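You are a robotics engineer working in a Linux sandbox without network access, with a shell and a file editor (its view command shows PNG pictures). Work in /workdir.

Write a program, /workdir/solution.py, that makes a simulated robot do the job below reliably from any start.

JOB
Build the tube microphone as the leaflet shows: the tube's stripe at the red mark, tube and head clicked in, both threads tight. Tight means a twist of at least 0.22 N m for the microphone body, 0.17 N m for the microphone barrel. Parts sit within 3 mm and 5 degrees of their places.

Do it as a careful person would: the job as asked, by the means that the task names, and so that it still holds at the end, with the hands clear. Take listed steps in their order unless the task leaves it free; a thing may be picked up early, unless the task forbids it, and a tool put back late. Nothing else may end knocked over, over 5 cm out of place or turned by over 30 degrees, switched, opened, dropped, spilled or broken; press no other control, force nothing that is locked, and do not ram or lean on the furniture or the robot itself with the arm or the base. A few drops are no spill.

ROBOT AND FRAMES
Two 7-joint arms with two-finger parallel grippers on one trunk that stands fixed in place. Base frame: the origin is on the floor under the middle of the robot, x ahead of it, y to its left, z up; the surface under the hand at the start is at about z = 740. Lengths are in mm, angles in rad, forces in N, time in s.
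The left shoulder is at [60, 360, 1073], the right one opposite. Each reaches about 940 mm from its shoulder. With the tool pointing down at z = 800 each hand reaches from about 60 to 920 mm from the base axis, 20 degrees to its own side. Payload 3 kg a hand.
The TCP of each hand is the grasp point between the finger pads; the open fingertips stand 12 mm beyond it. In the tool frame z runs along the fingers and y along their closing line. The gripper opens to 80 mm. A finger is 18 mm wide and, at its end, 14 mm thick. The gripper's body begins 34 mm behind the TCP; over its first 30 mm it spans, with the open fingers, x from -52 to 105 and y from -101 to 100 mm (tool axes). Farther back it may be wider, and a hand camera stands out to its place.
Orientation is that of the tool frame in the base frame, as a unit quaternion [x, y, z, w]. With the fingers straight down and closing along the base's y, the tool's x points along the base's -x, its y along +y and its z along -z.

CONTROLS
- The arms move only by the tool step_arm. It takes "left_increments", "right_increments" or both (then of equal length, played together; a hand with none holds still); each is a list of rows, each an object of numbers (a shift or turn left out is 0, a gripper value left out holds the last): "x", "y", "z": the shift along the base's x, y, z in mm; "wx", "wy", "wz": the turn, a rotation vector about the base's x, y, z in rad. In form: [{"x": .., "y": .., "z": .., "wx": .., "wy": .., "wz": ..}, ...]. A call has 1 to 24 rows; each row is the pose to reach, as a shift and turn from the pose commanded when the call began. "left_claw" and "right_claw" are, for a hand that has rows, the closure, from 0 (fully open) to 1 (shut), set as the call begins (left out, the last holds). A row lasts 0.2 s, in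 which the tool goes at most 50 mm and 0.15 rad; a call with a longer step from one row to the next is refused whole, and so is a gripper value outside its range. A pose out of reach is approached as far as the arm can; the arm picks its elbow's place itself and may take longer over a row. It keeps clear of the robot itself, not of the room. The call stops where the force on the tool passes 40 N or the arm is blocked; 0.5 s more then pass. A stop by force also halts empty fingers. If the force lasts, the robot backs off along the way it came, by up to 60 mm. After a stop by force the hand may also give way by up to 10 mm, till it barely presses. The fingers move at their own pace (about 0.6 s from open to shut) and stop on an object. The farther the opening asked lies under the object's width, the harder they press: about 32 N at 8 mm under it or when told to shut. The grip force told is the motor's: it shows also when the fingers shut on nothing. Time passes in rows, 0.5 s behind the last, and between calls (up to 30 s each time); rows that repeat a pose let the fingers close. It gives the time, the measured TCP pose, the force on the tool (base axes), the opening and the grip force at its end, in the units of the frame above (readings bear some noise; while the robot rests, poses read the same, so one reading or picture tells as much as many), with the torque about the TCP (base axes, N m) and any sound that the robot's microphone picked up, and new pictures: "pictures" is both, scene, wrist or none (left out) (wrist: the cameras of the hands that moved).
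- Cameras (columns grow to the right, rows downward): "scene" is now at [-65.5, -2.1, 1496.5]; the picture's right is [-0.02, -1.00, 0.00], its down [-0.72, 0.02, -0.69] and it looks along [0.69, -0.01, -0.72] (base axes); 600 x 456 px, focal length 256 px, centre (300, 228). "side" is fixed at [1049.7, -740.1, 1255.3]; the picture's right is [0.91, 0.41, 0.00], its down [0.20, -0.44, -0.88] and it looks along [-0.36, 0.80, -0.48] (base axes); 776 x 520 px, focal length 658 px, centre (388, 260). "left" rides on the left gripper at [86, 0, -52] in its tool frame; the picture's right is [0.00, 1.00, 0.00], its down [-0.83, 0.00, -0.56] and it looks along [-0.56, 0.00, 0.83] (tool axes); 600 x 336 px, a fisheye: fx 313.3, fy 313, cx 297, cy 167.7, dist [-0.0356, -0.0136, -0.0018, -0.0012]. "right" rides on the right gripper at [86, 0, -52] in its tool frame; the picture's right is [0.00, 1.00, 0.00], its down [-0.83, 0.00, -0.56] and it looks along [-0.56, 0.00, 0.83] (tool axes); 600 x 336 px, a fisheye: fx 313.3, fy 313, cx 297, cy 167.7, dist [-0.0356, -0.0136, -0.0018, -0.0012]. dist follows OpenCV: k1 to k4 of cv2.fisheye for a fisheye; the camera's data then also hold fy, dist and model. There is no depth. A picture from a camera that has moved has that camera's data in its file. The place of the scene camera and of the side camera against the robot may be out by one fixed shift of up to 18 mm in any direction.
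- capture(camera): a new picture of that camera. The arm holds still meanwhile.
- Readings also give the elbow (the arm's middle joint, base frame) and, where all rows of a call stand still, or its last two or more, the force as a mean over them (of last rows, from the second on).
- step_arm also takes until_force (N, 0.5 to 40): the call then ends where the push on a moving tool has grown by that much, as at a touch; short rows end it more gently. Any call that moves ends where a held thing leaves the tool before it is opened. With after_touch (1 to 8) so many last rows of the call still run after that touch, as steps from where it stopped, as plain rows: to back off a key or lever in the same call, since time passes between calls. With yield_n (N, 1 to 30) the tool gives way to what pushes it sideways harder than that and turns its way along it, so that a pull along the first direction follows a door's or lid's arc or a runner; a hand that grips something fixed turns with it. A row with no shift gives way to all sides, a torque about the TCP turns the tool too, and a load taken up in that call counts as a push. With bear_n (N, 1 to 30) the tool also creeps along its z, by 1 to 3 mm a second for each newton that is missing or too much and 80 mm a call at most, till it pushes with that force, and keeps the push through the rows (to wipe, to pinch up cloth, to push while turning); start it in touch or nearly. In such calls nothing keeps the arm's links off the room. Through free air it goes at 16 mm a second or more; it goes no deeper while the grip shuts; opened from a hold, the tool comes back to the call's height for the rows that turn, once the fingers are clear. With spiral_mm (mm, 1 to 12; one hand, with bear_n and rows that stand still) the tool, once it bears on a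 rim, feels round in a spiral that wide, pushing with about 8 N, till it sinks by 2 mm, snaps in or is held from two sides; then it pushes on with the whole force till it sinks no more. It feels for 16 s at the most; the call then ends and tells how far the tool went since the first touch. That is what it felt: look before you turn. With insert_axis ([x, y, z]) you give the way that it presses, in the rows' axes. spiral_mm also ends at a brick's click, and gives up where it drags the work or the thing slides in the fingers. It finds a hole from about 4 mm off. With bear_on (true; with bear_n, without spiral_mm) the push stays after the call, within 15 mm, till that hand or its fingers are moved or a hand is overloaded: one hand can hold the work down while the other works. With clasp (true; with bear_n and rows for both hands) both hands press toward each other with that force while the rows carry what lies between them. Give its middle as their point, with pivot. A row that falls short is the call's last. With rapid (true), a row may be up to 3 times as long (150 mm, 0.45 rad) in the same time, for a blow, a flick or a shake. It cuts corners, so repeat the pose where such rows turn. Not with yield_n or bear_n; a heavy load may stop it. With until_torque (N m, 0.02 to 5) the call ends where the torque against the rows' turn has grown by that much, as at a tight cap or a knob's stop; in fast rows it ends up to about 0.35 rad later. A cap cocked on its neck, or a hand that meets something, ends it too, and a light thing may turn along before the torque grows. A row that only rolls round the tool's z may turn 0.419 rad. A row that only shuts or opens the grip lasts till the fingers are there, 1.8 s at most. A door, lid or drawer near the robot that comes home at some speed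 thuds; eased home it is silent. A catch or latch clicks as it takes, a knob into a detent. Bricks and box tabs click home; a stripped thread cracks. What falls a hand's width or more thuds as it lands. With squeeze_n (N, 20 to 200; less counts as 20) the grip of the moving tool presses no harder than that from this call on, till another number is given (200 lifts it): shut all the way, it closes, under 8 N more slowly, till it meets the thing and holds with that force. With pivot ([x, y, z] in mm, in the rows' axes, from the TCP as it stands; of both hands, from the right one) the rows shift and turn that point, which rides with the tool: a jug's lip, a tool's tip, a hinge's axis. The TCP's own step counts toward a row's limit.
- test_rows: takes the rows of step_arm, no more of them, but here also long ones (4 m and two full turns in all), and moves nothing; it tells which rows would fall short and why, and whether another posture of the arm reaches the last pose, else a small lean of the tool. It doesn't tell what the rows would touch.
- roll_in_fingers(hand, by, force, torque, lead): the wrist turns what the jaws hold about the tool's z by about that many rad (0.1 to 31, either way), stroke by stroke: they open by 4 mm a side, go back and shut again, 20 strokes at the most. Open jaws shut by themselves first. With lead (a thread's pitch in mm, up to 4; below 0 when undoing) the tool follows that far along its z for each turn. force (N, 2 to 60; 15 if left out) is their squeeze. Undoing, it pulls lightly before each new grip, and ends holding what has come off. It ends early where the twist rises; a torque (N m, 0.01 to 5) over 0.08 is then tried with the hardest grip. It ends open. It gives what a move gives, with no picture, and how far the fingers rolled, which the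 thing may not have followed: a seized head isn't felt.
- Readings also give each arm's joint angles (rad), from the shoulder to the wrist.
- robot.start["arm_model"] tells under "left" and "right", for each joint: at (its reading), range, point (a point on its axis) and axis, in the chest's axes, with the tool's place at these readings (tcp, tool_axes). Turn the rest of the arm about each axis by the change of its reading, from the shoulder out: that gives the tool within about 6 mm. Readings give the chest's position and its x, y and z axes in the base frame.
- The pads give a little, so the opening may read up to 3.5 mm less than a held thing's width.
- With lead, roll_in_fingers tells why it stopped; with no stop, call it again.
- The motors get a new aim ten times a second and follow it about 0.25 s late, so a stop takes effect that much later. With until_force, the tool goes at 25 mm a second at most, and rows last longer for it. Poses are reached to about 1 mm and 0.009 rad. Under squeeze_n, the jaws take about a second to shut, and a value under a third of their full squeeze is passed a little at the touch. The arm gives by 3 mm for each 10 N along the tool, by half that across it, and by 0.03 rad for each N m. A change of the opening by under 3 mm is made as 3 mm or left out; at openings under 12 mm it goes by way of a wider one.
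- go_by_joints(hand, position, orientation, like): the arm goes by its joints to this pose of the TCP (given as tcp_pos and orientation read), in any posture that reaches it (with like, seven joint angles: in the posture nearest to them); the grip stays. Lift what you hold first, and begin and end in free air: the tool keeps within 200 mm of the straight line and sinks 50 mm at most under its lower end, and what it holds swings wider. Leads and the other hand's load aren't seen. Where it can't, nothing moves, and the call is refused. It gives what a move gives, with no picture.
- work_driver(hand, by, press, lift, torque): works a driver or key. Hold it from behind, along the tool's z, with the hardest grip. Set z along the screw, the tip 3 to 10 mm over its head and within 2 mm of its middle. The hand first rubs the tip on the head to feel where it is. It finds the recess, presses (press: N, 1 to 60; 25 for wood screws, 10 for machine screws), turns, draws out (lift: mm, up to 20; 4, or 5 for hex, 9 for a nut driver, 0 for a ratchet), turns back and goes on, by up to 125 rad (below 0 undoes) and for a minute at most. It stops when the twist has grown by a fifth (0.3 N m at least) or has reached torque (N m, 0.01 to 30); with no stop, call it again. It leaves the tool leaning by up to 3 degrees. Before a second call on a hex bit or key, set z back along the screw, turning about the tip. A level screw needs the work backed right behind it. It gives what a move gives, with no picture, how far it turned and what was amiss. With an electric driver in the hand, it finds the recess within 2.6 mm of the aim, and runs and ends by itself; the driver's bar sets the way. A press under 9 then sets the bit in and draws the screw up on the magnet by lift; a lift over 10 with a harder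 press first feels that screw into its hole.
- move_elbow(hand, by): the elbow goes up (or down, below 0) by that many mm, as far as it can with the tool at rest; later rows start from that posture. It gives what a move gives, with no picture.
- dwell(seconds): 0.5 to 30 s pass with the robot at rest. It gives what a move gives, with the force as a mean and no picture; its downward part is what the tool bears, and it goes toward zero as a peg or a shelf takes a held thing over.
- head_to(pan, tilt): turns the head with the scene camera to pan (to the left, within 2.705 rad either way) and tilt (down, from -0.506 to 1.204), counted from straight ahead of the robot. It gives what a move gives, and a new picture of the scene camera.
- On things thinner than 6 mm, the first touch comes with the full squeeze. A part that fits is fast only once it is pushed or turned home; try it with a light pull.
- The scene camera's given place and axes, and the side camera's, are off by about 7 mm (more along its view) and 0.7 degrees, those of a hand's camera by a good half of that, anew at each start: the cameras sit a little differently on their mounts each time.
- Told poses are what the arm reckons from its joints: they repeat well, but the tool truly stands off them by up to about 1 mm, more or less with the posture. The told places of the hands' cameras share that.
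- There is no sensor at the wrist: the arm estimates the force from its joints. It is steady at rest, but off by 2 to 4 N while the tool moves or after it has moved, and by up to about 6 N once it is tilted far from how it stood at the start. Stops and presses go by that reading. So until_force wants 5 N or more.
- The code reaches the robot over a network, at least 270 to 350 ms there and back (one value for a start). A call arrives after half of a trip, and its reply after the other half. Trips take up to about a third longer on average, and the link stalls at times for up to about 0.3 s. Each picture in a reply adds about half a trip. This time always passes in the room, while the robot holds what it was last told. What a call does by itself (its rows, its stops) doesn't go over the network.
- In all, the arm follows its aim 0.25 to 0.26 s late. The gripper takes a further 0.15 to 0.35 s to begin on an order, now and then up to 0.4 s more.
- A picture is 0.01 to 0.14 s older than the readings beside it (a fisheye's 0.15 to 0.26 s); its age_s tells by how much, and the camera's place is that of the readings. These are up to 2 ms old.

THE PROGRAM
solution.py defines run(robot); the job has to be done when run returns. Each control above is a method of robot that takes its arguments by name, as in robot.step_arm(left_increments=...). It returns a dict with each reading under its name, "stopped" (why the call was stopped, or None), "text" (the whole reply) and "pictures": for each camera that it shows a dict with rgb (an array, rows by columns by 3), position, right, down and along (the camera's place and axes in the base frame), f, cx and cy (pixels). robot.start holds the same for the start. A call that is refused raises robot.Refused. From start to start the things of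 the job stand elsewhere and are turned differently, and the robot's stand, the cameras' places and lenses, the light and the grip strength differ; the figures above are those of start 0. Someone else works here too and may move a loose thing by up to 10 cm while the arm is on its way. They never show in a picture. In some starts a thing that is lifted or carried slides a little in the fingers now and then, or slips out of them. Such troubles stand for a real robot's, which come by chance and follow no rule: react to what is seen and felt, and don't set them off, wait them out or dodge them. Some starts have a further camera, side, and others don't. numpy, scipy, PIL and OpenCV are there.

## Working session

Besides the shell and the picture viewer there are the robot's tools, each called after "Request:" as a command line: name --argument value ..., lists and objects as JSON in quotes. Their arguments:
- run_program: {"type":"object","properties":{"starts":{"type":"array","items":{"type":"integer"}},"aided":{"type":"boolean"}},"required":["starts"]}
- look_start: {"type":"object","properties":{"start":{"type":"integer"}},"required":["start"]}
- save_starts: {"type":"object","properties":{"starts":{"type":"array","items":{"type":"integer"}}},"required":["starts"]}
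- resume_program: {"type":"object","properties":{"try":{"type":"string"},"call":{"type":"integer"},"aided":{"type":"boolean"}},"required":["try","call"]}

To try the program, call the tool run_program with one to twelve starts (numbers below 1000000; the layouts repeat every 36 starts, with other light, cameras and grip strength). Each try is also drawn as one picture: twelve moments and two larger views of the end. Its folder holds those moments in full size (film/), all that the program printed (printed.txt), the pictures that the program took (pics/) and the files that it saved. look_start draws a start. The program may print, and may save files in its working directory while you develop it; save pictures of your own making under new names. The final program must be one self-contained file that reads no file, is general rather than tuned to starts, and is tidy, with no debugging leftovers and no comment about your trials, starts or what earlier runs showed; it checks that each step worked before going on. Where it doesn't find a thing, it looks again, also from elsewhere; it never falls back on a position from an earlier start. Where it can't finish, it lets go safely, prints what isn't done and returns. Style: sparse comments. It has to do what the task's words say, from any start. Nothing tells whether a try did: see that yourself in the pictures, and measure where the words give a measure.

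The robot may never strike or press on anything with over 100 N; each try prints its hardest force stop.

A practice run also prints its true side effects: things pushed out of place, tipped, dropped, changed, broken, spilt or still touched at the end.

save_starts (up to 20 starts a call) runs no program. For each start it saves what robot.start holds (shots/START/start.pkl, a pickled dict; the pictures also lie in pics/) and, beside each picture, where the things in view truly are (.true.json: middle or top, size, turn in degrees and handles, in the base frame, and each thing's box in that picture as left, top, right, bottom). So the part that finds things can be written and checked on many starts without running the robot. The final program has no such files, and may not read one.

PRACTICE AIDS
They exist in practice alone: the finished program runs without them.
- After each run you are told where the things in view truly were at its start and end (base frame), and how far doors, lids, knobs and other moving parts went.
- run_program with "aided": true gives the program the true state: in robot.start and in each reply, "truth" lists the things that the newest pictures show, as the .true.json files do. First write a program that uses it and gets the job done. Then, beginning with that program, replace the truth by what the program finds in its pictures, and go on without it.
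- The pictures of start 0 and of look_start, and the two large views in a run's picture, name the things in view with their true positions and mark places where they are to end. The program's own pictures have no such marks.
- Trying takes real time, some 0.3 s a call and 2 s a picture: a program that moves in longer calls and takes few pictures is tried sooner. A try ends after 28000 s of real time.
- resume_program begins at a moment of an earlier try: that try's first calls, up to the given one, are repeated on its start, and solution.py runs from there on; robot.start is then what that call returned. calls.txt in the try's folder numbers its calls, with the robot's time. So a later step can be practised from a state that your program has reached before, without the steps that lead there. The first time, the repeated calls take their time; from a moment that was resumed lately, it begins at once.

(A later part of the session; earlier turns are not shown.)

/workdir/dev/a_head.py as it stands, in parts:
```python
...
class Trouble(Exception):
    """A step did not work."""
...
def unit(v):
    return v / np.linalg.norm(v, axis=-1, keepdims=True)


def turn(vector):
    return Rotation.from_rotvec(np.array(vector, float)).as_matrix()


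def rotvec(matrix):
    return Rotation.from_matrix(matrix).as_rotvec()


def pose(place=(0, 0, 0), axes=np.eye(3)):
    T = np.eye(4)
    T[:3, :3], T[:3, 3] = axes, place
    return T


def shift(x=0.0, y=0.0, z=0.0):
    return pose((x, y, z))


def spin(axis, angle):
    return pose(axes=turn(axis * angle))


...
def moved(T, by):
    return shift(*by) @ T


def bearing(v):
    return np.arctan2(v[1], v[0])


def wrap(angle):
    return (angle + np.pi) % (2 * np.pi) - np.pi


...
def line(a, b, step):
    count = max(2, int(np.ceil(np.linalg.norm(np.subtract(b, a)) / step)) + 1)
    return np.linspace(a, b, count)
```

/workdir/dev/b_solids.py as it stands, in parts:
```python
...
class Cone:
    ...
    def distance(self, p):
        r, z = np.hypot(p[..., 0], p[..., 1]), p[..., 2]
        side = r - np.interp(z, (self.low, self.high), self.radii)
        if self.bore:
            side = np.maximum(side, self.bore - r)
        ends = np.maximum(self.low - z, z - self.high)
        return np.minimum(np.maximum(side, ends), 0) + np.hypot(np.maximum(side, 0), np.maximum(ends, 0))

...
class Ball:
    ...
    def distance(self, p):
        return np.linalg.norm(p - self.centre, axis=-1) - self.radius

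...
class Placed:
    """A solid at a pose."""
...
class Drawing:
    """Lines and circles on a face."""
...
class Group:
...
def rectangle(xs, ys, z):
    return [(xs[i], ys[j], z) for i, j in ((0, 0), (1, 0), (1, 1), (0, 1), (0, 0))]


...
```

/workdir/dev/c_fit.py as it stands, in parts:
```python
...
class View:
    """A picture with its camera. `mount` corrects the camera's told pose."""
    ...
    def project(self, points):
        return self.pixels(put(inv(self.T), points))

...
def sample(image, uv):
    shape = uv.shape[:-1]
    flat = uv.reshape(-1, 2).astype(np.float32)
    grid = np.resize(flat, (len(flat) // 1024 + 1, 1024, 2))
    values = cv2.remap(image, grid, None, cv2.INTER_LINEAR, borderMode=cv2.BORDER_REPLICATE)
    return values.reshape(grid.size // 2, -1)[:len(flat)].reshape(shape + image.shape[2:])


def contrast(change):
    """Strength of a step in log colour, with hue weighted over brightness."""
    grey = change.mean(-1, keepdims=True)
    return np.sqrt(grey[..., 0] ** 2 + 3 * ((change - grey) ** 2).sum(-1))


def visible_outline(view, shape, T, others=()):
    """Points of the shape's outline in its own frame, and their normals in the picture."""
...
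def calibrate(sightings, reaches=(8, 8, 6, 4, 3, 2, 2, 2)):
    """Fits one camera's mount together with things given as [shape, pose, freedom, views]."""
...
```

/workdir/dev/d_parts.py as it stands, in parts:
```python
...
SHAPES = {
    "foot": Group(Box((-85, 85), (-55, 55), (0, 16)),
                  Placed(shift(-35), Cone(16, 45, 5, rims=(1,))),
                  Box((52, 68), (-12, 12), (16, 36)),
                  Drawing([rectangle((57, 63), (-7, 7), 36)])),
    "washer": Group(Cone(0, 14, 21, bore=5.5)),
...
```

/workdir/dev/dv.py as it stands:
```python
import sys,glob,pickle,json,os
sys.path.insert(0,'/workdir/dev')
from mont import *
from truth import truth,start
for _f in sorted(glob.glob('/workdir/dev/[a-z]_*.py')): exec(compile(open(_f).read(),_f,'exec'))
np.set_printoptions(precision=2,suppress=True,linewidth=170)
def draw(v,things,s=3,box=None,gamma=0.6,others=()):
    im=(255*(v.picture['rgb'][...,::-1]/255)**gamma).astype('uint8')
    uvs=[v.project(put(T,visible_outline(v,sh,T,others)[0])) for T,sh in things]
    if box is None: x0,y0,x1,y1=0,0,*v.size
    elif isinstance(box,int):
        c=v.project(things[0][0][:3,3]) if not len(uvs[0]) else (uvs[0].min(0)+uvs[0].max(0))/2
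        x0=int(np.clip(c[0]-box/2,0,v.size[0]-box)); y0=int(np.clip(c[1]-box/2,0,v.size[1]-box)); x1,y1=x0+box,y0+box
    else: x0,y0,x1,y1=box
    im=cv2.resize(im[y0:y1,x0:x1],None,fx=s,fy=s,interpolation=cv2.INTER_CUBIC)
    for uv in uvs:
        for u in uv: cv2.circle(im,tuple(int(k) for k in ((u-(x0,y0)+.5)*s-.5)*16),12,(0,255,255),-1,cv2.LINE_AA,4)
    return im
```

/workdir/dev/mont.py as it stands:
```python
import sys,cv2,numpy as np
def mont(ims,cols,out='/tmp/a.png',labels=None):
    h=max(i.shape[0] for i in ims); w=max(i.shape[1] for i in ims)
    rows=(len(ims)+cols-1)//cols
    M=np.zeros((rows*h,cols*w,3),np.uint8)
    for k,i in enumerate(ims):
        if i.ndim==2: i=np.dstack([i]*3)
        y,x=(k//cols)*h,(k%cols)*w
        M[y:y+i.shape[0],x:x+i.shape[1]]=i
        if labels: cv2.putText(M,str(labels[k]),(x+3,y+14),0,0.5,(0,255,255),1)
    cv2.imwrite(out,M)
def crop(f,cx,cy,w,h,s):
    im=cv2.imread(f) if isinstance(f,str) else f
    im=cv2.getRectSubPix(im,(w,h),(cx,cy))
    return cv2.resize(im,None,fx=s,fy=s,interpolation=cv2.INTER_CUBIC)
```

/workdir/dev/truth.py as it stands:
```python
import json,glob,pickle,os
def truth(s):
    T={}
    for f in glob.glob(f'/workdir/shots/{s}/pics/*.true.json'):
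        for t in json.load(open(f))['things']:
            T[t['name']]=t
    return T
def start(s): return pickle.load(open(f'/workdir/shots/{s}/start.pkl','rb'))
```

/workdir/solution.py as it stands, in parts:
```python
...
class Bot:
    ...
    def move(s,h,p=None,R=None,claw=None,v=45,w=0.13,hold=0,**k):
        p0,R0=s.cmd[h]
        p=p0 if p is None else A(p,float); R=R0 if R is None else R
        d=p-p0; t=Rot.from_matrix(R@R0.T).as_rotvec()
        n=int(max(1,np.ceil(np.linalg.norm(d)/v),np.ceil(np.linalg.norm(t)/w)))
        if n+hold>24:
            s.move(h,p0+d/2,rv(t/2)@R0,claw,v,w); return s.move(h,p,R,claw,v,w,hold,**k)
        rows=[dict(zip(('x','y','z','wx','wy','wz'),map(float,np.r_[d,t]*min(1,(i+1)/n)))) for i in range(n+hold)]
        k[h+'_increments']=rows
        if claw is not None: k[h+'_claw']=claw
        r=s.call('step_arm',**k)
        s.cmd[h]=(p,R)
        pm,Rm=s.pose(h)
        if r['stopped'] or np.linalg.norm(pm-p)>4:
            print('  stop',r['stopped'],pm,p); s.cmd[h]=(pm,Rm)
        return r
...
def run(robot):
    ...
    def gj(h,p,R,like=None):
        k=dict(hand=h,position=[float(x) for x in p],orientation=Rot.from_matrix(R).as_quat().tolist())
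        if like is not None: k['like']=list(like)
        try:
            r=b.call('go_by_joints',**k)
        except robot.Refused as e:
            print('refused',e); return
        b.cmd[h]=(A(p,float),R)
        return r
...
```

View /tmp/a.png

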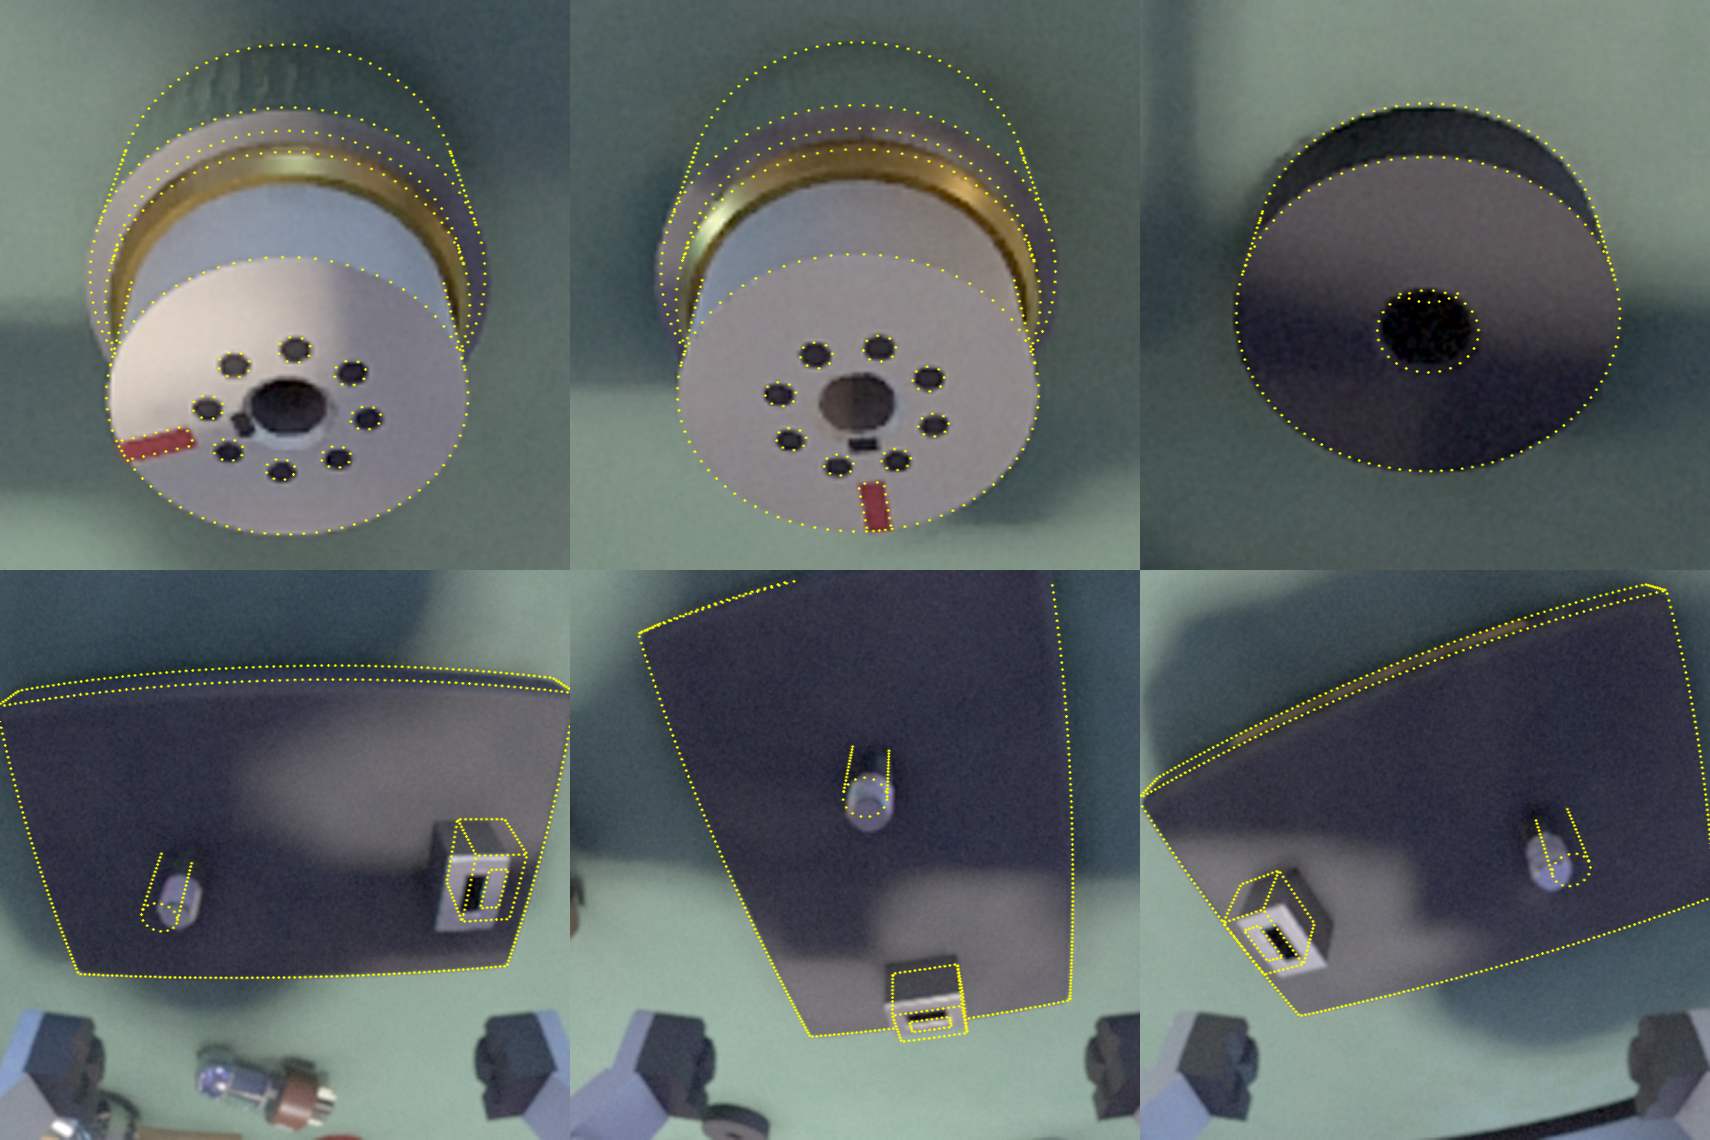

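```bash
cd /workdir; cat > dev/f_arm.py <<'E'

# ---------------------------------------------------------------- the arms

LINKS = np.array([(0, 0, 0), (0, 0, 0), (0, 0, 316), (82.5, 0, 0), (-82.5, 0, 384), (0, 0, 0), (-88, 0, 107)])
CAMERA = pose((86.3, 0, -51.3), turn(Y * -0.597) @ turn(Z * np.pi / 2))
DOWN = spin(Y, np.pi)
STRETCH = 0.55  # the elbow is straight a little under this angle

# Balls (link, x, y, z, radius) that cover the right arm with room to spare; the left one is its mirror image.
ARM_BALLS = np.array([
    (2, 0, 0, -150, 80), (2, 30, 0, -50, 85), (3, 0, 35, 0, 78), (3, 0, -35, 0, 78), (3, -82, 0, 85, 78),
    (4, 0, 0, -230, 74), (4, 0, 45, -170, 68), (4, 0, 80, -115, 55), (4, 0, 80, -60, 58), (4, 0, 75, 0, 68),
    (5, 0, 0, 0, 64), (5, -44, 0, 0, 60), (5, -88, 0, -45, 56), (5, -88, 0, 0, 56), (5, -88, 0, 45, 55),
    (6, 0, 0, -28, 54), (6, 0, 62, -26, 40), (6, 0, -62, -26, 40)])


def lattice(xs, ys, zs, radius):
    return np.array([(x, y, z, radius) for x in xs for y in ys for z in zs], float)


PALM_BALLS = np.vstack([
    lattice((-20, 0, 20), np.linspace(-94, 94, 11), (-42,), 9),
    lattice((-14, 14), np.linspace(-86, 86, 7), (-64, -88), 19),
    lattice((-47,), (-13, 13), (-41, -67), 6),
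    lattice((80, 96), (-9, 9), (-52, -72), 10), lattice((55,), (0,), (-80,), 12)])
FINGER = np.vstack([lattice((-6, 6), (3, 11), (9, -3), 3), lattice((-4, 4), (14,), (-15,), 7),
                    lattice((-4, 4), (19,), (-27,), 8)])


def hand_balls(opening):
    finger = FINGER + (0, opening / 2, 0, 0)
    return np.vstack([PALM_BALLS, finger, finger * (1, -1, 1, 1)])


def hand_solid(opening):
    half = opening / 2
    fingers = [Box((-11, 11), sorted((s * (half - 1), s * (half + thick))), zs)
               for s in (-1, 1) for thick, zs in ((16, (-12, 14)), (28, (-36, -10)))]
    return Group(Box((-30, 30), (-102, 102), (-100, -34)), *fingers)


class Arm:
    """Kinematics, for many postures at once."""

    def __init__(self, name, start):
        model = start["arm_model"][name]
        self.name, self.side = name, 1 if name == "left" else -1
        self.shoulder = np.add(start["chest position"], model["point"][0])
        self.low, self.high = np.array(model["range"]).T
        self.low[3] = STRETCH
        self.axes = np.array([-self.side * Z, Y] * 3 + [-self.side * Z])

    def frames(self, Q):
        """The frames of the seven links and of the tool."""
        Q = np.reshape(Q, (-1, 7))
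        steps = np.tile(np.eye(4), (len(Q), 8, 1, 1))
        steps[:, :7, :3, :3] = turn((Q[..., None] * self.axes).reshape(-1, 3)).reshape(-1, 7, 3, 3)
        steps[:, :, :3, 3] = np.vstack([self.shoulder, LINKS[1:], 100 * Z])
        for k in range(1, 8):
            steps[:, k] = steps[:, k - 1] @ steps[:, k]
        return steps

    def tool(self, q):
        return self.frames(q)[0, 7]

    def solve(self, goals, Q, rounds):
        """Moves the postures to the goals by least joint motion, as the robot does. Also tells which got there."""
        Q = np.array(Q, float).reshape(-1, 7)
        goals = np.broadcast_to(goals, (len(Q), 4, 4))
        todo = np.arange(len(Q))
        for _ in range(rounds + 1):
            F = self.frames(Q[todo])
            tip = F[:, 7, :3, 3]
            error = np.c_[(goals[todo, :3, 3] - tip) / 300, rotvec(goals[todo, :3, :3] @ F[:, 7, :3, :3].mT)]
            off = np.linalg.norm(error, axis=1) > 1e-3
            todo, F, tip, error = todo[off], F[off], tip[off], error[off]
            if not len(todo):
                break
            axes = np.einsum("nkij,kj->nki", F[:, :7, :3, :3], self.axes)
            JT = np.concatenate([np.cross(axes, tip[:, None] - F[:, :7, :3, 3]) / 300, axes], 2)
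            step = (JT @ np.linalg.solve(JT.mT @ JT + 3e-4 * np.eye(6), error[..., None]))[..., 0]
            Q[todo] += step / np.maximum(1, abs(step).max(1, keepdims=True) / 0.5)
            Q[:, :6] = np.clip(Q[:, :6], self.low[:6], self.high[:6])
        reached = np.ones(len(Q), bool)
        reached[todo] = False
        return Q, reached

    def postures(self, goals):
        """Postures with the elbow up, out and in that reach the goals, and the goal that each reaches."""
        swings = np.array([0.0, 0.6, 1.1, -0.5])
        offset = goals[:, :3, 3] - 207 * goals[:, :3, 2] - self.shoulder
        near = np.flatnonzero(np.linalg.norm(offset, axis=1) < 810)
        index, swing = np.repeat(near, len(swings)), np.tile(swings, len(near))
        if not len(index):
            return np.zeros((0, 7)), index
        Q = np.tile([0, 0.4, 0, 2.0, 0, 0.9, 0], (len(index), 1))
        Q[:, 0] = -self.side * bearing(offset[index].T) - 0.75 * swing
        Q[:, 1:6] += np.c_[0.6 * swing ** 2, swing, 0 * swing, -swing, 0.3 * swing ** 2]
        twist = self.frames(Q)[:, 7, :3, :3].mT @ goals[index, :3, :3]
        Q[:, 6] = -self.side * np.arctan2(twist[:, 1, 0] - twist[:, 0, 1], twist[:, 0, 0] + twist[:, 1, 1])
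        Q, reached = self.solve(goals[index], Q, 20)
        middle = (self.low[6] + self.high[6]) / 2
        Q[:, 6] = middle + wrap(Q[:, 6] - middle)
        return Q[reached], index[reached]

    def ease(self, Q):
        return np.minimum(Q - self.low, self.high - Q).min(-1)

    def balls(self, Q, in_hand):
        """Centres and radii of the arm's balls, followed by the ones given in the tool frame."""
        F = self.frames(Q)
        link = F[:, ARM_BALLS[:, 0].astype(int)]
        local = ARM_BALLS[:, 1:4] * (1, -self.side, 1)
        arm = np.einsum("nkij,kj->nki", link[..., :3, :3], local) + link[..., :3, 3]
        hand = in_hand[:, :3] @ F[:, 7, :3, :3].mT + F[:, 7, None, :3, 3]
        return np.concatenate([arm, hand], 1), np.r_[ARM_BALLS[:, 4], in_hand[:, 3]]

E
cat > /tmp/k.py <<'E'
exec(open('/workdir/dev/dv.py').read())
import time
st=start(12)
for h in HANDS:
  a=Arm(h,st); print(gap(a.tool(st[h+'_joint angles']),pose(st[h+'_tcp_pos'])))
  s=a.side
  for eye,at in [((450,330),(470,300)),((740,330),(730,300)),((740,50),(720,40)),((450,50),(480,40))]:
    e=np.array([eye[0],s*eye[1],1130.]); t=np.array([at[0],s*at[1],740.]); z=unit(t-e)
    G=[]
    for r in (Y,-Y):
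        x=unit(r-z*(r@z)); G.append(pose(e,np.c_[x,np.cross(z,x),z])@inv(CAMERA))
    t0=time.time(); Q,i=a.postures(np.array(G)); 
    for k in (0,1):
        q=Q[i==k]
        if len(q): j=a.ease(q).argmax(); print(h,eye,k,G[k][:3,3],q[j],a.ease(q))
p,l=pickle.load(open(f'runs/005_start12/foot0.pkl','rb'));print((inv(pose(l['right_tcp_pos'],Rotation.from_quat(l['right_orientation']).as_matrix()))@View(p).T)[:3],CAMERA[:3])
E
python3 /tmp/k.py
```

```text
0.624951822439849
left (450, 330) 0 [ 497.12  323.03 1041.62] [ 0.73  0.06 -0.69  2.05  0.11  1.59 -0.03] [0.98 0.98 0.93 0.99]
left (450, 330) 1 [ 412.17  323.03 1037.27] [-2.34  1.19  2.2   3.02 -1.42  0.77 -2.14] [0.02]
left (740, 330) 1 [ 695.16  323.03 1040.45] [-1.33  0.83  1.51  2.11 -1.35  0.7  -2.23] [0.49 0.8  0.9  0.3 ]
left (740, 50) 1 [ 692.87   47.67 1041.39] [-0.11  0.39  0.64  1.86 -0.83  0.6  -2.08] [1.04 1.17 0.91 0.98]
left (450, 50) 0 [ 499.38   47.68 1042.62] [-0.25  0.39  0.88  1.77  0.03  1.53  0.64] [1.21 1.22 0.81 1.2 ]
left (450, 50) 1 [ 414.56   47.68 1036.09] [-1.21  0.66  2.1   2.59 -1.45  1.03 -1.33] [0.41 0.36 0.45 0.43]
0.4219166165238876
right (450, 330) 0 [ 497.12 -323.03 1041.62] [ 0.73  0.06 -0.69  2.05  0.11  1.59 -0.03] [0.98 0.98 0.93 0.99]
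right (450, 330) 1 [ 412.17 -323.03 1037.27] [-2.34  1.19  2.2   3.02 -1.42  0.77 -2.14] [0.02]
right (740, 330) 1 [ 695.16 -323.03 1040.45] [-1.33  0.83  1.51  2.11 -1.35  0.7  -2.23] [0.49 0.8  0.9  0.3 ]
right (740, 50) 1 [ 692.87  -47.67 1041.39] [-0.11  0.39  0.64  1.86 -0.83  0.6  -2.08] [1.04 1.17 0.91 0.98]
right (450, 50) 0 [ 499.38  -47.68 1042.62] [-0.25  0.39  0.88  1.77  0.03  1.53  0.64] [1.21 1.22 0.81 1.2 ]
right (450, 50) 1 [ 414.56  -47.68 1036.09] [-1.21  0.66  2.1   2.59 -1.45  1.03 -1.33] [0.41 0.36 0.45 0.43]
[[ -0.    -0.83  -0.56  86.7 ]
 [  1.    -0.    -0.    -0.4 ]
 [  0.    -0.56   0.83 -51.27]] [[  0.    -0.83  -0.56  86.3 ]
 [  1.     0.     0.     0.  ]
 [  0.    -0.56   0.83 -51.3 ]]
```

```bash
cd /workdir; cat > dev/g_rig.py <<'E'

# ---------------------------------------------------------------- planning and moving

TRUNK = Box((-300, 150), (-460, 460), (0, 1150))
SELF = (ARM_BALLS[:, 0] == 4) & (ARM_BALLS[:, 3] < -50)


class Rig:
    """The robot with what it knows of the table."""

    def __init__(self, robot):
        self.robot, self.reading = robot, dict(robot.start)
        self.arms = {hand: Arm(hand, robot.start) for hand in HANDS}
        self.mounts = {hand: np.eye(4) for hand in HANDS}
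        self.bias = {hand: np.zeros(3) for hand in HANDS}
        self.at = {hand: self.told(hand) for hand in HANDS}
        self.things = {}
        self.held = {}  # hand: (part, its pose in the tool frame)
        self.sounds = ""

    def call(self, control, **arguments):
        try:
            reply = getattr(self.robot, control)(**arguments)
        except self.robot.Refused as refusal:
            raise Trouble(f"{control} was refused: {refusal}") from None
        self.reading.update(reply)
        return reply

    def told(self, hand):
        axes = Rotation.from_quat(self.reading[f"{hand}_orientation"]).as_matrix()
        return pose(self.reading[f"{hand}_tcp_pos"] + self.bias[hand], axes)

    def joints(self, hand):
        return np.array(self.reading[f"{hand}_joint angles"])

    def opening(self, hand):
        return self.reading[f"{hand}_grip_width"]

    def look(self, hand):
        view = View(self.call("capture", camera=hand)["pictures"][hand], self.mounts[hand])
        self.at[hand] = view.tool = view.told @ inv(CAMERA)
        self.bias[hand] = view.tool[:3, 3] - self.reading[f"{hand}_tcp_pos"]
        view.blockers = [(view.tool, hand_solid(self.opening(hand)))]
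        return view

    def clearance(self, hand, Q, opening, load=None, floor=TABLE, skip=()):
        """Least distance of the arm, the hand and its load from everything else, for each posture."""
        in_hand = hand_balls(opening)
        if load:
            name, grip = load
            in_hand = np.vstack([in_hand, np.c_[put(grip, BULK[name][:, :3]), BULK[name][:, 3]]])
        centres, radii = self.arms[hand].balls(Q, in_hand)
        n, palm = len(ARM_BALLS), slice(len(ARM_BALLS), len(ARM_BALLS) + len(PALM_BALLS))
        radii[palm] += 2
        room = centres[..., 2] - radii - floor
        room[:, palm.stop:] += 4

        for name, T in self.things.items():
            if name not in skip:
                near = np.linalg.norm(centres - T[:3, 3], axis=-1) - radii < EXTENT[name] + 30
                found = SHAPES[name].distance(put(inv(T), centres[near])) - SLACK.get(name, 0)
                room[near] = np.minimum(room[near], found - np.broadcast_to(radii, near.shape)[near])

        other = HANDS[hand == "left"]
        others, sizes = self.arms[other].balls(self.joints(other), PALM_BALLS[::6] + (0, 0, 0, 8))
        for centre, size in zip(others[0], sizes):
            if (abs(centre - centres[:, :n]).max(-1) < 330).any():
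                room = np.minimum(room, np.linalg.norm(centres - centre, axis=-1) - radii - size + 10)
        room[:, 9:] = np.minimum(room[:, 9:], TRUNK.distance(centres[:, 9:]) - radii[9:])
        for k in np.flatnonzero(SELF):
            own = np.linalg.norm(centres[:, n:] - centres[:, k, None], axis=-1) - radii[n:] - radii[k]
            room[:, n:] = np.minimum(room[:, n:], own)
        return room.min(1)

    def plan(self, hand, paths, opening, load=None, skip=()):
        """Rates straight-line paths of the tool, and gives the best posture to begin each in."""
        arm, paths = self.arms[hand], np.array(paths)
        first, index = arm.postures(paths[:, 0])
        Q, ease, room = first, np.full(len(first), 0.4), np.full(len(first), 20.0)
        for k in range(paths.shape[1]):
            if len(Q):
                Q, reached = arm.solve(paths[index, k], Q, 8)
                ease = np.minimum(ease, arm.ease(Q))
                keep = reached & (ease > 0.06)
                if keep.any():
                    room[keep] = np.minimum(room[keep], self.clearance(hand, Q[keep], opening, load, skip=skip))
                keep &= room > 0
                first, index, Q, ease, room = (a[keep] for a in (first, index, Q, ease, room))
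        merit = (np.sqrt(ease / 0.4) + np.sqrt(room / 20) - 0.1 * abs(first[:, 4])
                 - 0.03 * abs(first - self.joints(hand)).max(1))
        scores, postures = np.full(len(paths), -np.inf), np.zeros((len(paths), 7))
        order = np.argsort(merit)
        scores[index[order]], postures[index[order]] = merit[order], first[order]
        return scores, postures

    def lifts(self, hand, q):
        """Postures higher and higher over q, drawn in where the arm would be stretched."""
        arm = self.arms[hand]
        chain = [q]
        for _ in range(8):
            T = arm.tool(chain[-1])
            inward = unit((arm.shoulder - T[:3, 3]) * (1, 1, 0))
            goals = np.array([moved(T, 50 * Z + draw * inward) for draw in (0, 20, 45)])
            Q, reached = arm.solve(goals, [chain[-1]] * 3, 10)
            good = np.flatnonzero(reached & (arm.ease(Q) > 0.03))
            if T[2, 3] > 1130 or not len(good):
                break
            chain.append(Q[good[0]])
        return chain

    def route(self, hand, goal):
        """Postures that lead to the goal clear of everything, as low as may be."""
        arm, here = self.arms[hand], self.joints(hand)
        room = lambda Q: self.clearance(hand, Q, self.opening(hand), self.held.get(hand), TABLE + 35)
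        free = lambda a, b, least: room(line(a, b, 0.03)).min() > least
        ends = np.minimum(room([here, goal]) - 2, 15)
        ups, downs = ([q for q in self.lifts(hand, end) if free(end, q, least)]
                      for end, least in zip((here, goal), ends))
        pairs = sorted(((a, b) for a in ups for b in downs),
                       key=lambda pair: sum(arm.tool(q)[2, 3] for q in pair) + max(arm.tool(q)[2, 3] for q in pair))
        for a, b in pairs:
            if free(a, b, min(room([a, b]).min() - 2, 15)):
                return [a, b, goal]
        random = np.random.default_rng(0)
        for _ in range(150):
            a, b = ups[-1], downs[-1]
            via = np.clip((a + b) / 2 + random.normal(0, 0.5, 7), arm.low + 0.1, arm.high - 0.1)
            least = min(room([a, b]).min() - 2, 15)
            if room(via)[0] > 20 and free(a, via, least) and free(via, b, least):
                return [a, via, b, goal]
        raise Trouble(f"no clear way for the {hand} arm")

    def travel(self, hand, goal):
        arm = self.arms[hand]
        for stop in self.route(hand, goal):
            if abs(stop - self.joints(hand)).max() < 0.01:
                continue
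            hops = int(np.ceil((abs(stop - self.joints(hand)) / ([0.9] * 6 + [2.5])).max()))
            for q in np.linspace(self.joints(hand), stop, hops + 1)[1:]:
                T = arm.tool(q)
                reply = self.call("go_by_joints", hand=hand, position=T[:3, 3].tolist(), like=q.tolist(),
                                  orientation=Rotation.from_matrix(T[:3, :3]).as_quat().tolist())
                self.at[hand] = self.told(hand)
                if reply["stopped"]:
                    raise Trouble(reply["stopped"])

    def go(self, hand, choices, opening=None):
        """Travels to the beginning of the best of these paths, and tells which it is."""
        opening = self.opening(hand) if opening is None else opening
        scores, postures = self.plan(hand, choices, opening, self.held.get(hand))
        if scores.max() == -np.inf:
            raise Trouble(f"the {hand} arm can't get there")
        self.travel(hand, postures[scores.argmax()])
        return scores.argmax()

    def glide(self, hand, goal, speed=120, rest=0, **options):
        """Moves the tool in a straight line. A stop is trouble unless the call asks for one."""
        here = self.at[hand]
        way = np.r_[goal[:3, 3] - here[:3, 3], rotvec(goal[:3, :3] @ here[:3, :3].T)]
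        count = max(np.linalg.norm(way[:3]) / (0.2 * speed), np.linalg.norm(way[3:]) / 0.12, 1)
        count = min(int(np.ceil(count)), 24 - rest)
        rows = [dict(zip(("x", "y", "z", "wx", "wy", "wz"), (way * min(1, (k + 1) / count)).tolist()))
                for k in range(count + rest)]
        if "claw" in options:
            options[f"{hand}_claw"] = float(np.clip(options.pop("claw"), 0, 1))
        reply = self.call("step_arm", **{f"{hand}_increments": rows}, **options)
        felt = {"until_force", "until_torque", "bear_n", "yield_n"} & set(options)
        on_course = not reply["stopped"] and not felt and gap(self.told(hand), goal) < 3
        self.at[hand] = goal if on_course else self.told(hand)
        if not on_course and not felt:
            raise Trouble(reply["stopped"] or f"the {hand} arm fell short")
        return reply

    def park(self, hand):
        side = self.arms[hand].side
        spot = shift(400, 520 * side, 1130)
        if gap(self.at[hand], spot) > 20:
            self.go(hand, [[spot @ spin(Z, side * yaw) @ DOWN] for yaw in (0.4, -1.2, -2.4)])

E
cat >> dev/d_parts.py <<'E'
BULK={}; EXTENT={}; SLACK={}
E
cat > dev/build.sh <<'E'
#!/bin/bash
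# usage: build.sh main.py
cd /workdir; cat dev/[a-y]_*.py "$@" > solution.py
E
chmod +x dev/build.sh
cat > dev/main_survey.py <<'E'
import pickle,time
def aim(eye, target, right):
    z = unit(np.subtract(target, eye)); x = unit(right - z * (right @ z))
    return pose(eye, np.c_[x, np.cross(z, x), z]) @ inv(CAMERA)
def run(robot):
    rig=Rig(robot); out=[]; t0=time.time()
    for h in HANDS:
        rig.glide(h,moved(rig.at[h],(1110-rig.at[h][2,3])*Z))
    for h in HANDS:
        rig.park(HANDS[h=='left']); s=rig.arms[h].side
        for (x,y),(u,v),r in [((450,340),(480,320),Y),((430,40),(470,40),Y),((720,40),(720,40),-Y),((720,340),(720,320),-Y)]:
            T=aim(np.array([x,s*y,1160.]),(u,s*v,TABLE),r)
            rig.go(h,[[T]]); v=rig.look(h)
            out.append((h,v.picture,rig.opening(h)))
    rig.park(h)
    out.append(('scene',rig.call('capture',camera='scene')['pictures']['scene'],0))
    pickle.dump(out,open('survey.pkl','wb')); print(round(time.time()-t0))
E
dev/build.sh dev/main_survey.py
```

```text
(no output)
```

Request:
run_program --starts '[36,37,41,48]'

```text
start 36: the program ran to its end; ended at 58 s after 37 calls; force stops 0; side effects: none; picture: runs/008_start36/film.png
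truly, at the start (base frame, mm): microphone foot middle [775.0, 28.0, 762.0], turned -165.0 degrees; shock washer middle [643.0, -176.0, 747.0], turned -14.0 degrees; tube damper ring middle [498.0, 58.0, 746.0], turned 52.0 degrees; pop shield middle [590.0, 332.0, 852.0], turned 90.0 degrees; microphone body middle [542.0, -238.0, 764.0], turned 93.0 degrees; microphone tube middle [656.0, 166.0, 756.0], turned -23.0 degrees; microphone barrel middle [692.0, -355.0, 766.0], turned 154.0 degrees; capsule head middle [532.0, 222.0, 760.0], turned -154.0 degrees; leaflet middle [356.0, -42.0, 873.0], turned 90.0 degrees; drum head middle [440.0, -655.0, 809.0], turned -90.0 degrees
truly, at the end (base frame, mm): microphone foot middle [775.0, 28.0, 762.0], turned -165.0 degrees; shock washer middle [643.0, -176.0, 747.0], turned -14.0 degrees; tube damper ring middle [498.0, 58.0, 746.0], turned 52.0 degrees; pop shield middle [590.0, 332.0, 852.0], turned 90.0 degrees; microphone body middle [542.0, -238.0, 764.0], turned 93.0 degrees; microphone tube middle [656.0, 166.0, 756.0], turned -23.0 degrees; microphone barrel middle [692.0, -355.0, 766.0], turned 154.0 degrees; capsule head middle [532.0, 222.0, 760.0], turned -154.0 degrees; drum head middle [440.0, -655.0, 809.0], turned -90.0 degrees
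32

start 37: the program ran to its end; ended at 56 s after 36 calls; force stops 0; side effects: none; picture: runs/008_start37/film.png
truly, at the start (base frame, mm): microphone foot middle [753.0, 7.0, 762.0], turned -158.0 degrees; shock washer middle [668.0, -393.0, 747.0], turned -153.0 degrees; tube damper ring middle [492.0, 207.0, 746.0], turned 101.0 degrees; pop shield middle [590.0, 282.0, 852.0], turned 90.0 degrees; microphone body middle [598.0, -80.0, 764.0], turned -50.0 degrees; microphone tube middle [690.0, 137.0, 756.0], turned -44.0 degrees; microphone barrel middle [687.0, -202.0, 766.0], turned 160.0 degrees; capsule head middle [759.0, 164.0, 765.0], turned -96.0 degrees; leaflet middle [367.0, -62.0, 873.0], turned 92.0 degrees
truly, at the end (base frame, mm): microphone foot middle [753.0, 7.0, 762.0], turned -158.0 degrees; shock washer middle [668.0, -393.0, 747.0], turned -153.0 degrees; tube damper ring middle [492.0, 207.0, 746.0], turned 101.0 degrees; pop shield middle [590.0, 282.0, 852.0], turned 90.0 degrees; microphone body middle [598.0, -80.0, 764.0], turned -50.0 degrees; microphone tube middle [690.0, 137.0, 756.0], turned -44.0 degrees; microphone barrel middle [687.0, -202.0, 766.0], turned 160.0 degrees; capsule head middle [759.0, 164.0, 765.0], turned -96.0 degrees; drum head middle [440.0, -705.0, 809.0], turned -90.0 degrees
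30

start 41: the program ran to its end; ended at 58 s after 37 calls; force stops 0; side effects: none; picture: runs/008_start41/film.png
truly, at the start (base frame, mm): microphone foot middle [503.0, -127.0, 762.0], turned 58.0 degrees; shock washer middle [703.0, -38.0, 747.0], turned 117.0 degrees; tube damper ring middle [739.0, -149.0, 746.0], turned -127.0 degrees; pop shield middle [710.0, -382.0, 852.0], turned -90.0 degrees; microphone body middle [360.0, 101.0, 764.0], turned -11.0 degrees; microphone tube middle [553.0, -286.0, 756.0], turned 136.0 degrees; microphone barrel middle [653.0, 95.0, 766.0], turned -76.0 degrees; capsule head middle [695.0, -442.0, 765.0], turned 75.0 degrees; leaflet middle [927.0, 37.0, 873.0], turned -95.0 degrees
truly, at the end (base frame, mm): microphone foot middle [503.0, -127.0, 762.0], turned 58.0 degrees; shock washer middle [703.0, -38.0, 747.0], turned 117.0 degrees; tube damper ring middle [739.0, -149.0, 746.0], turned -127.0 degrees; pop shield middle [710.0, -382.0, 852.0], turned -90.0 degrees; microphone body middle [360.0, 101.0, 764.0], turned -11.0 degrees; microphone tube middle [553.0, -286.0, 756.0], turned 136.0 degrees; microphone barrel middle [653.0, 95.0, 766.0], turned -76.0 degrees; capsule head middle [695.0, -442.0, 765.0], turned 75.0 degrees
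32

start 48: the program ran to its end; ended at 59 s after 37 calls; force stops 0; side effects: none; picture: runs/008_start48/film.png
truly, at the start (base frame, mm): microphone foot middle [409.0, -155.0, 762.0], turned 91.0 degrees; shock washer middle [547.0, 39.0, 747.0], turned 56.0 degrees; tube damper ring middle [656.0, -123.0, 746.0], turned 9.0 degrees; pop shield middle [660.0, -332.0, 852.0], turned -90.0 degrees; microphone body middle [358.0, 128.0, 764.0], turned 18.0 degrees; microphone tube middle [550.0, -166.0, 756.0], turned -51.0 degrees; microphone barrel middle [617.0, 146.0, 766.0], turned -71.0 degrees; capsule head middle [597.0, -276.0, 765.0], turned -134.0 degrees
truly, at the end (base frame, mm): microphone foot middle [409.0, -155.0, 762.0], turned 91.0 degrees; shock washer middle [547.0, 39.0, 747.0], turned 56.0 degrees; tube damper ring middle [656.0, -123.0, 746.0], turned 9.0 degrees; pop shield middle [660.0, -332.0, 852.0], turned -90.0 degrees; microphone body middle [358.0, 128.0, 764.0], turned 18.0 degrees; microphone tube middle [550.0, -166.0, 756.0], turned -51.0 degrees; microphone barrel middle [617.0, 146.0, 766.0], turned -71.0 degrees; capsule head middle [597.0, -276.0, 765.0], turned -134.0 degrees
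32
```

```bash
cd /workdir; ls runs; python3 -c "
exec(open('dev/dv.py').read())
S=pickle.load(open(sorted(glob.glob('runs/*start36'))[-1]+'/survey.pkl','rb'))
mont([p['rgb'][:336,:,::-1] for h,p,o in S],3)"
```

```text
002_start1
004_start12
005_start12
006_start12
007_start12
008_start36
008_start37
008_start41
008_start48
```

View /tmp/a.png

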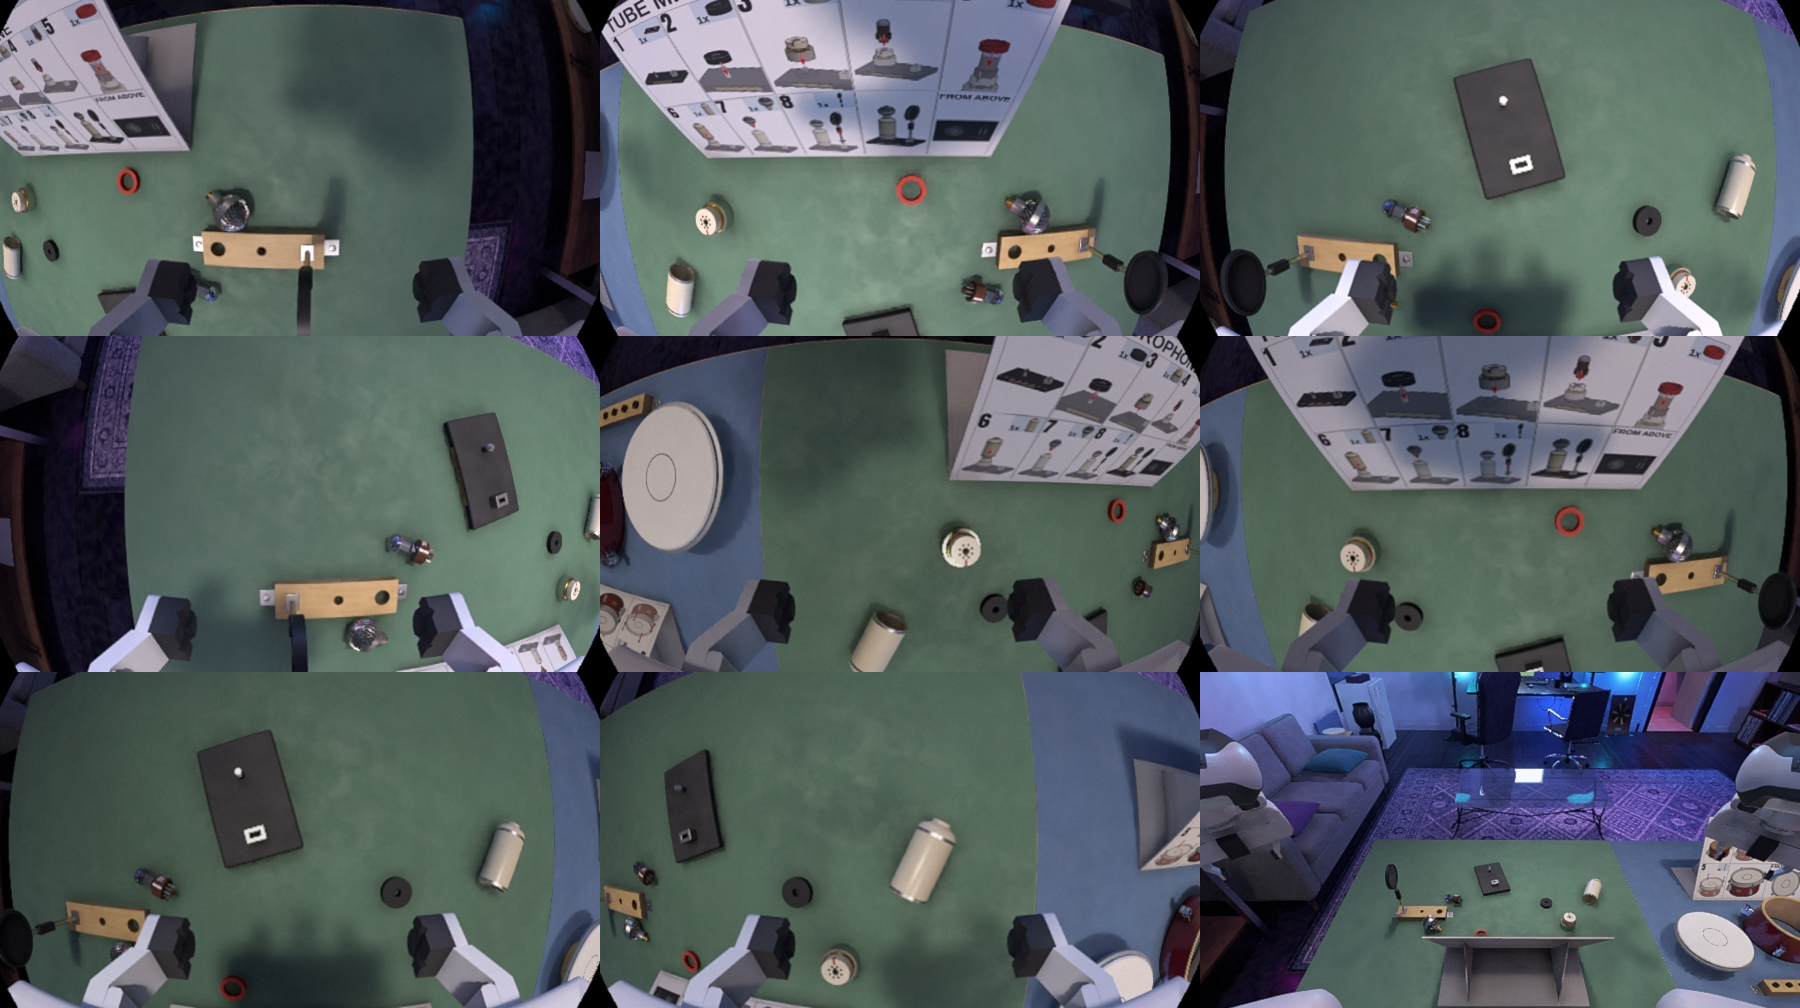

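```bash
cd /workdir; cat >> dev/dv.py <<'E'
from scipy.optimize import minimize
d2r=np.radians
def survey_views(start_no):
    f=sorted(glob.glob(f'/workdir/runs/*start{start_no}/survey.pkl'))[-1]
    V={'left':[],'right':[],'scene':[]}
    for h,p,o in pickle.load(open(f,'rb')):
        v=View(p); v.hand=h
        if h!='scene': v.tool=v.told@inv(CAMERA); v.blockers=[(v.tool,hand_solid(o))]
        V[h].append(v)
    return V
def tpose(t,dyaw=0): return shift(t['centre'][0],t['centre'][1],740)@spin(Z,d2r(t['yaw']+dyaw))
def edge_score(shape,T,views,w=0.6):
    s=[]
    for v in views:
        p,n=visible_outline(v,shape,T)
        if len(p):
            uv=v.project(put(T,p)); s.append(np.sqrt(np.minimum(contrast(sample(v.logs,uv+w*n)-sample(v.logs,uv-w*n)),0.3)))
    return np.concatenate(s).mean() if s else 0
def tune(make,params,items,span=2.0,rounds=2,keys=None):
    """items: [[T,views,freedom]]"""
    params=dict(params)
    for r in range(rounds):
        for k in keys or params:
            xs=params[k]+np.linspace(-span,span,13)
            sc=np.array([np.mean([edge_score(make(**{**params,k:x}),T,vs) for T,vs,_ in items]) for x in xs])
            i=int(np.clip(sc.argmax(),1,11)); den=sc[i-1]+sc[i+1]-2*sc[i]
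            params[k]=round(float(xs[i]+np.clip((sc[i-1]-sc[i+1])/(2*den-1e-12),-1,1)*(xs[1]-xs[0])),2)
        for it in items: it[0]=fit(make(**params),it[0],it[1],it[2],reaches=(4,3,2,2))[0]
        span*=0.5
    return params
def triang(obs):
    """obs: [(view,(u,v))]"""
    from scipy.optimize import least_squares
    r=least_squares(lambda p:np.concatenate([v.project(p)-uv for v,uv in obs]),obs[0][0].eye+200*obs[0][0].T[:3,2]); return r.x,abs(r.fun).max()
E
cat > /tmp/k.py <<'E'
exec(open('/workdir/dev/dv.py').read())
SHAPES['foot']=Group(Box((-85, 85), (-55, 55), (0, 16)),Placed(shift(-30), Cone(16, 45, 5, rims=(1,))),Box((46, 64), (-13, 13), (16, 36)),Drawing([rectangle((52, 58), (-7, 7), 36)]))
def leaflet(xb=-96,xt=52,top=265,w=210,zb=2):
    return Group(Box((0,1),(0,1),(-9,-8)),Drawing([[(-w,xb,zb),(w,xb,zb),(w,xt,top),(-w,xt,top),(-w,xb,zb)]]))
def rack(l=85,w=20,h=20,a=0,b=60,r1=6.5,r2=11): return Group(Box((-l,l),(-w,w),(0,h)),Drawing(circles=[(a,0,h,r1),(b,0,h,r2)]))
def shield(zc=180,r=40,t=4,g0=95,g1=130,gr=6,c=9,cz=20):
    return Group(Placed(shift(z=zc)@spin(Y,np.pi/2),Cone(-t,t,r)),Cone(g0,g1,gr),Cone(cz,zc-r,3,rims=()),Box((-c,c),(-c,c),(cz-2,cz)))
ims=[]
for s in (36,48):
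    V=survey_views(s); t=truth(s%36); FLAT=[20,20,1e-3,1e-5,1e-5,1]
    for h in HANDS:
        S=[[SHAPES[k],tpose(t[n],dy),FLAT,V[h]] for k,n,dy in [('foot','microphone foot',0),('washer','shock washer',0),('ring','tube damper ring',0),('body','microphone body',-90)]]
        m=calibrate(S); print(h,m[:3,3],np.degrees(rotvec(m[:3,:3])),[x[1][:2,3] for x in S])
    vs=V['left']+V['right']
    L=tpose(t['leaflet']); P=tpose(t['pop shield'])@shift(z=2); R=P@shift(-60,0,-2)@spin(Z,np.pi)
    for v in ([vs[0],vs[1],vs[2]] if s==36 else [vs[6],vs[7],vs[3]]): ims.append(draw(v,[(L,leaflet()),(P,shield()),(R,rack())],1,gamma=.8))
mont(ims,3)
E
python3 /tmp/k.py
```

```text
left [-2.37 -0.14  0.24] [ 0.19 -0.04  0.28] [array([775.  ,  25.91]), array([ 642.74, -177.68]), array([497.24,  56.79]), array([ 541.18, -239.25])]
right [-0.92  2.92 -4.53] [ 0.1  -0.09  0.16] [array([774.99,  27.46]), array([ 643.2 , -176.68]), array([497.07,  56.96]), array([ 541.61, -238.55])]
left [ 1.11 -0.27 -1.15] [ 0.22  0.3  -0.05] [array([ 410.4 , -155.13]), array([547.35,  37.95]), array([ 655.51, -123.33]), array([357.11, 128.43])]
right [-0.85  1.16 -5.96] [ 0.08 -0.03 -0.06] [array([ 410.83, -155.76]), array([548.12,  37.79]), array([ 656.92, -123.27]), array([359.16, 127.71])]
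```

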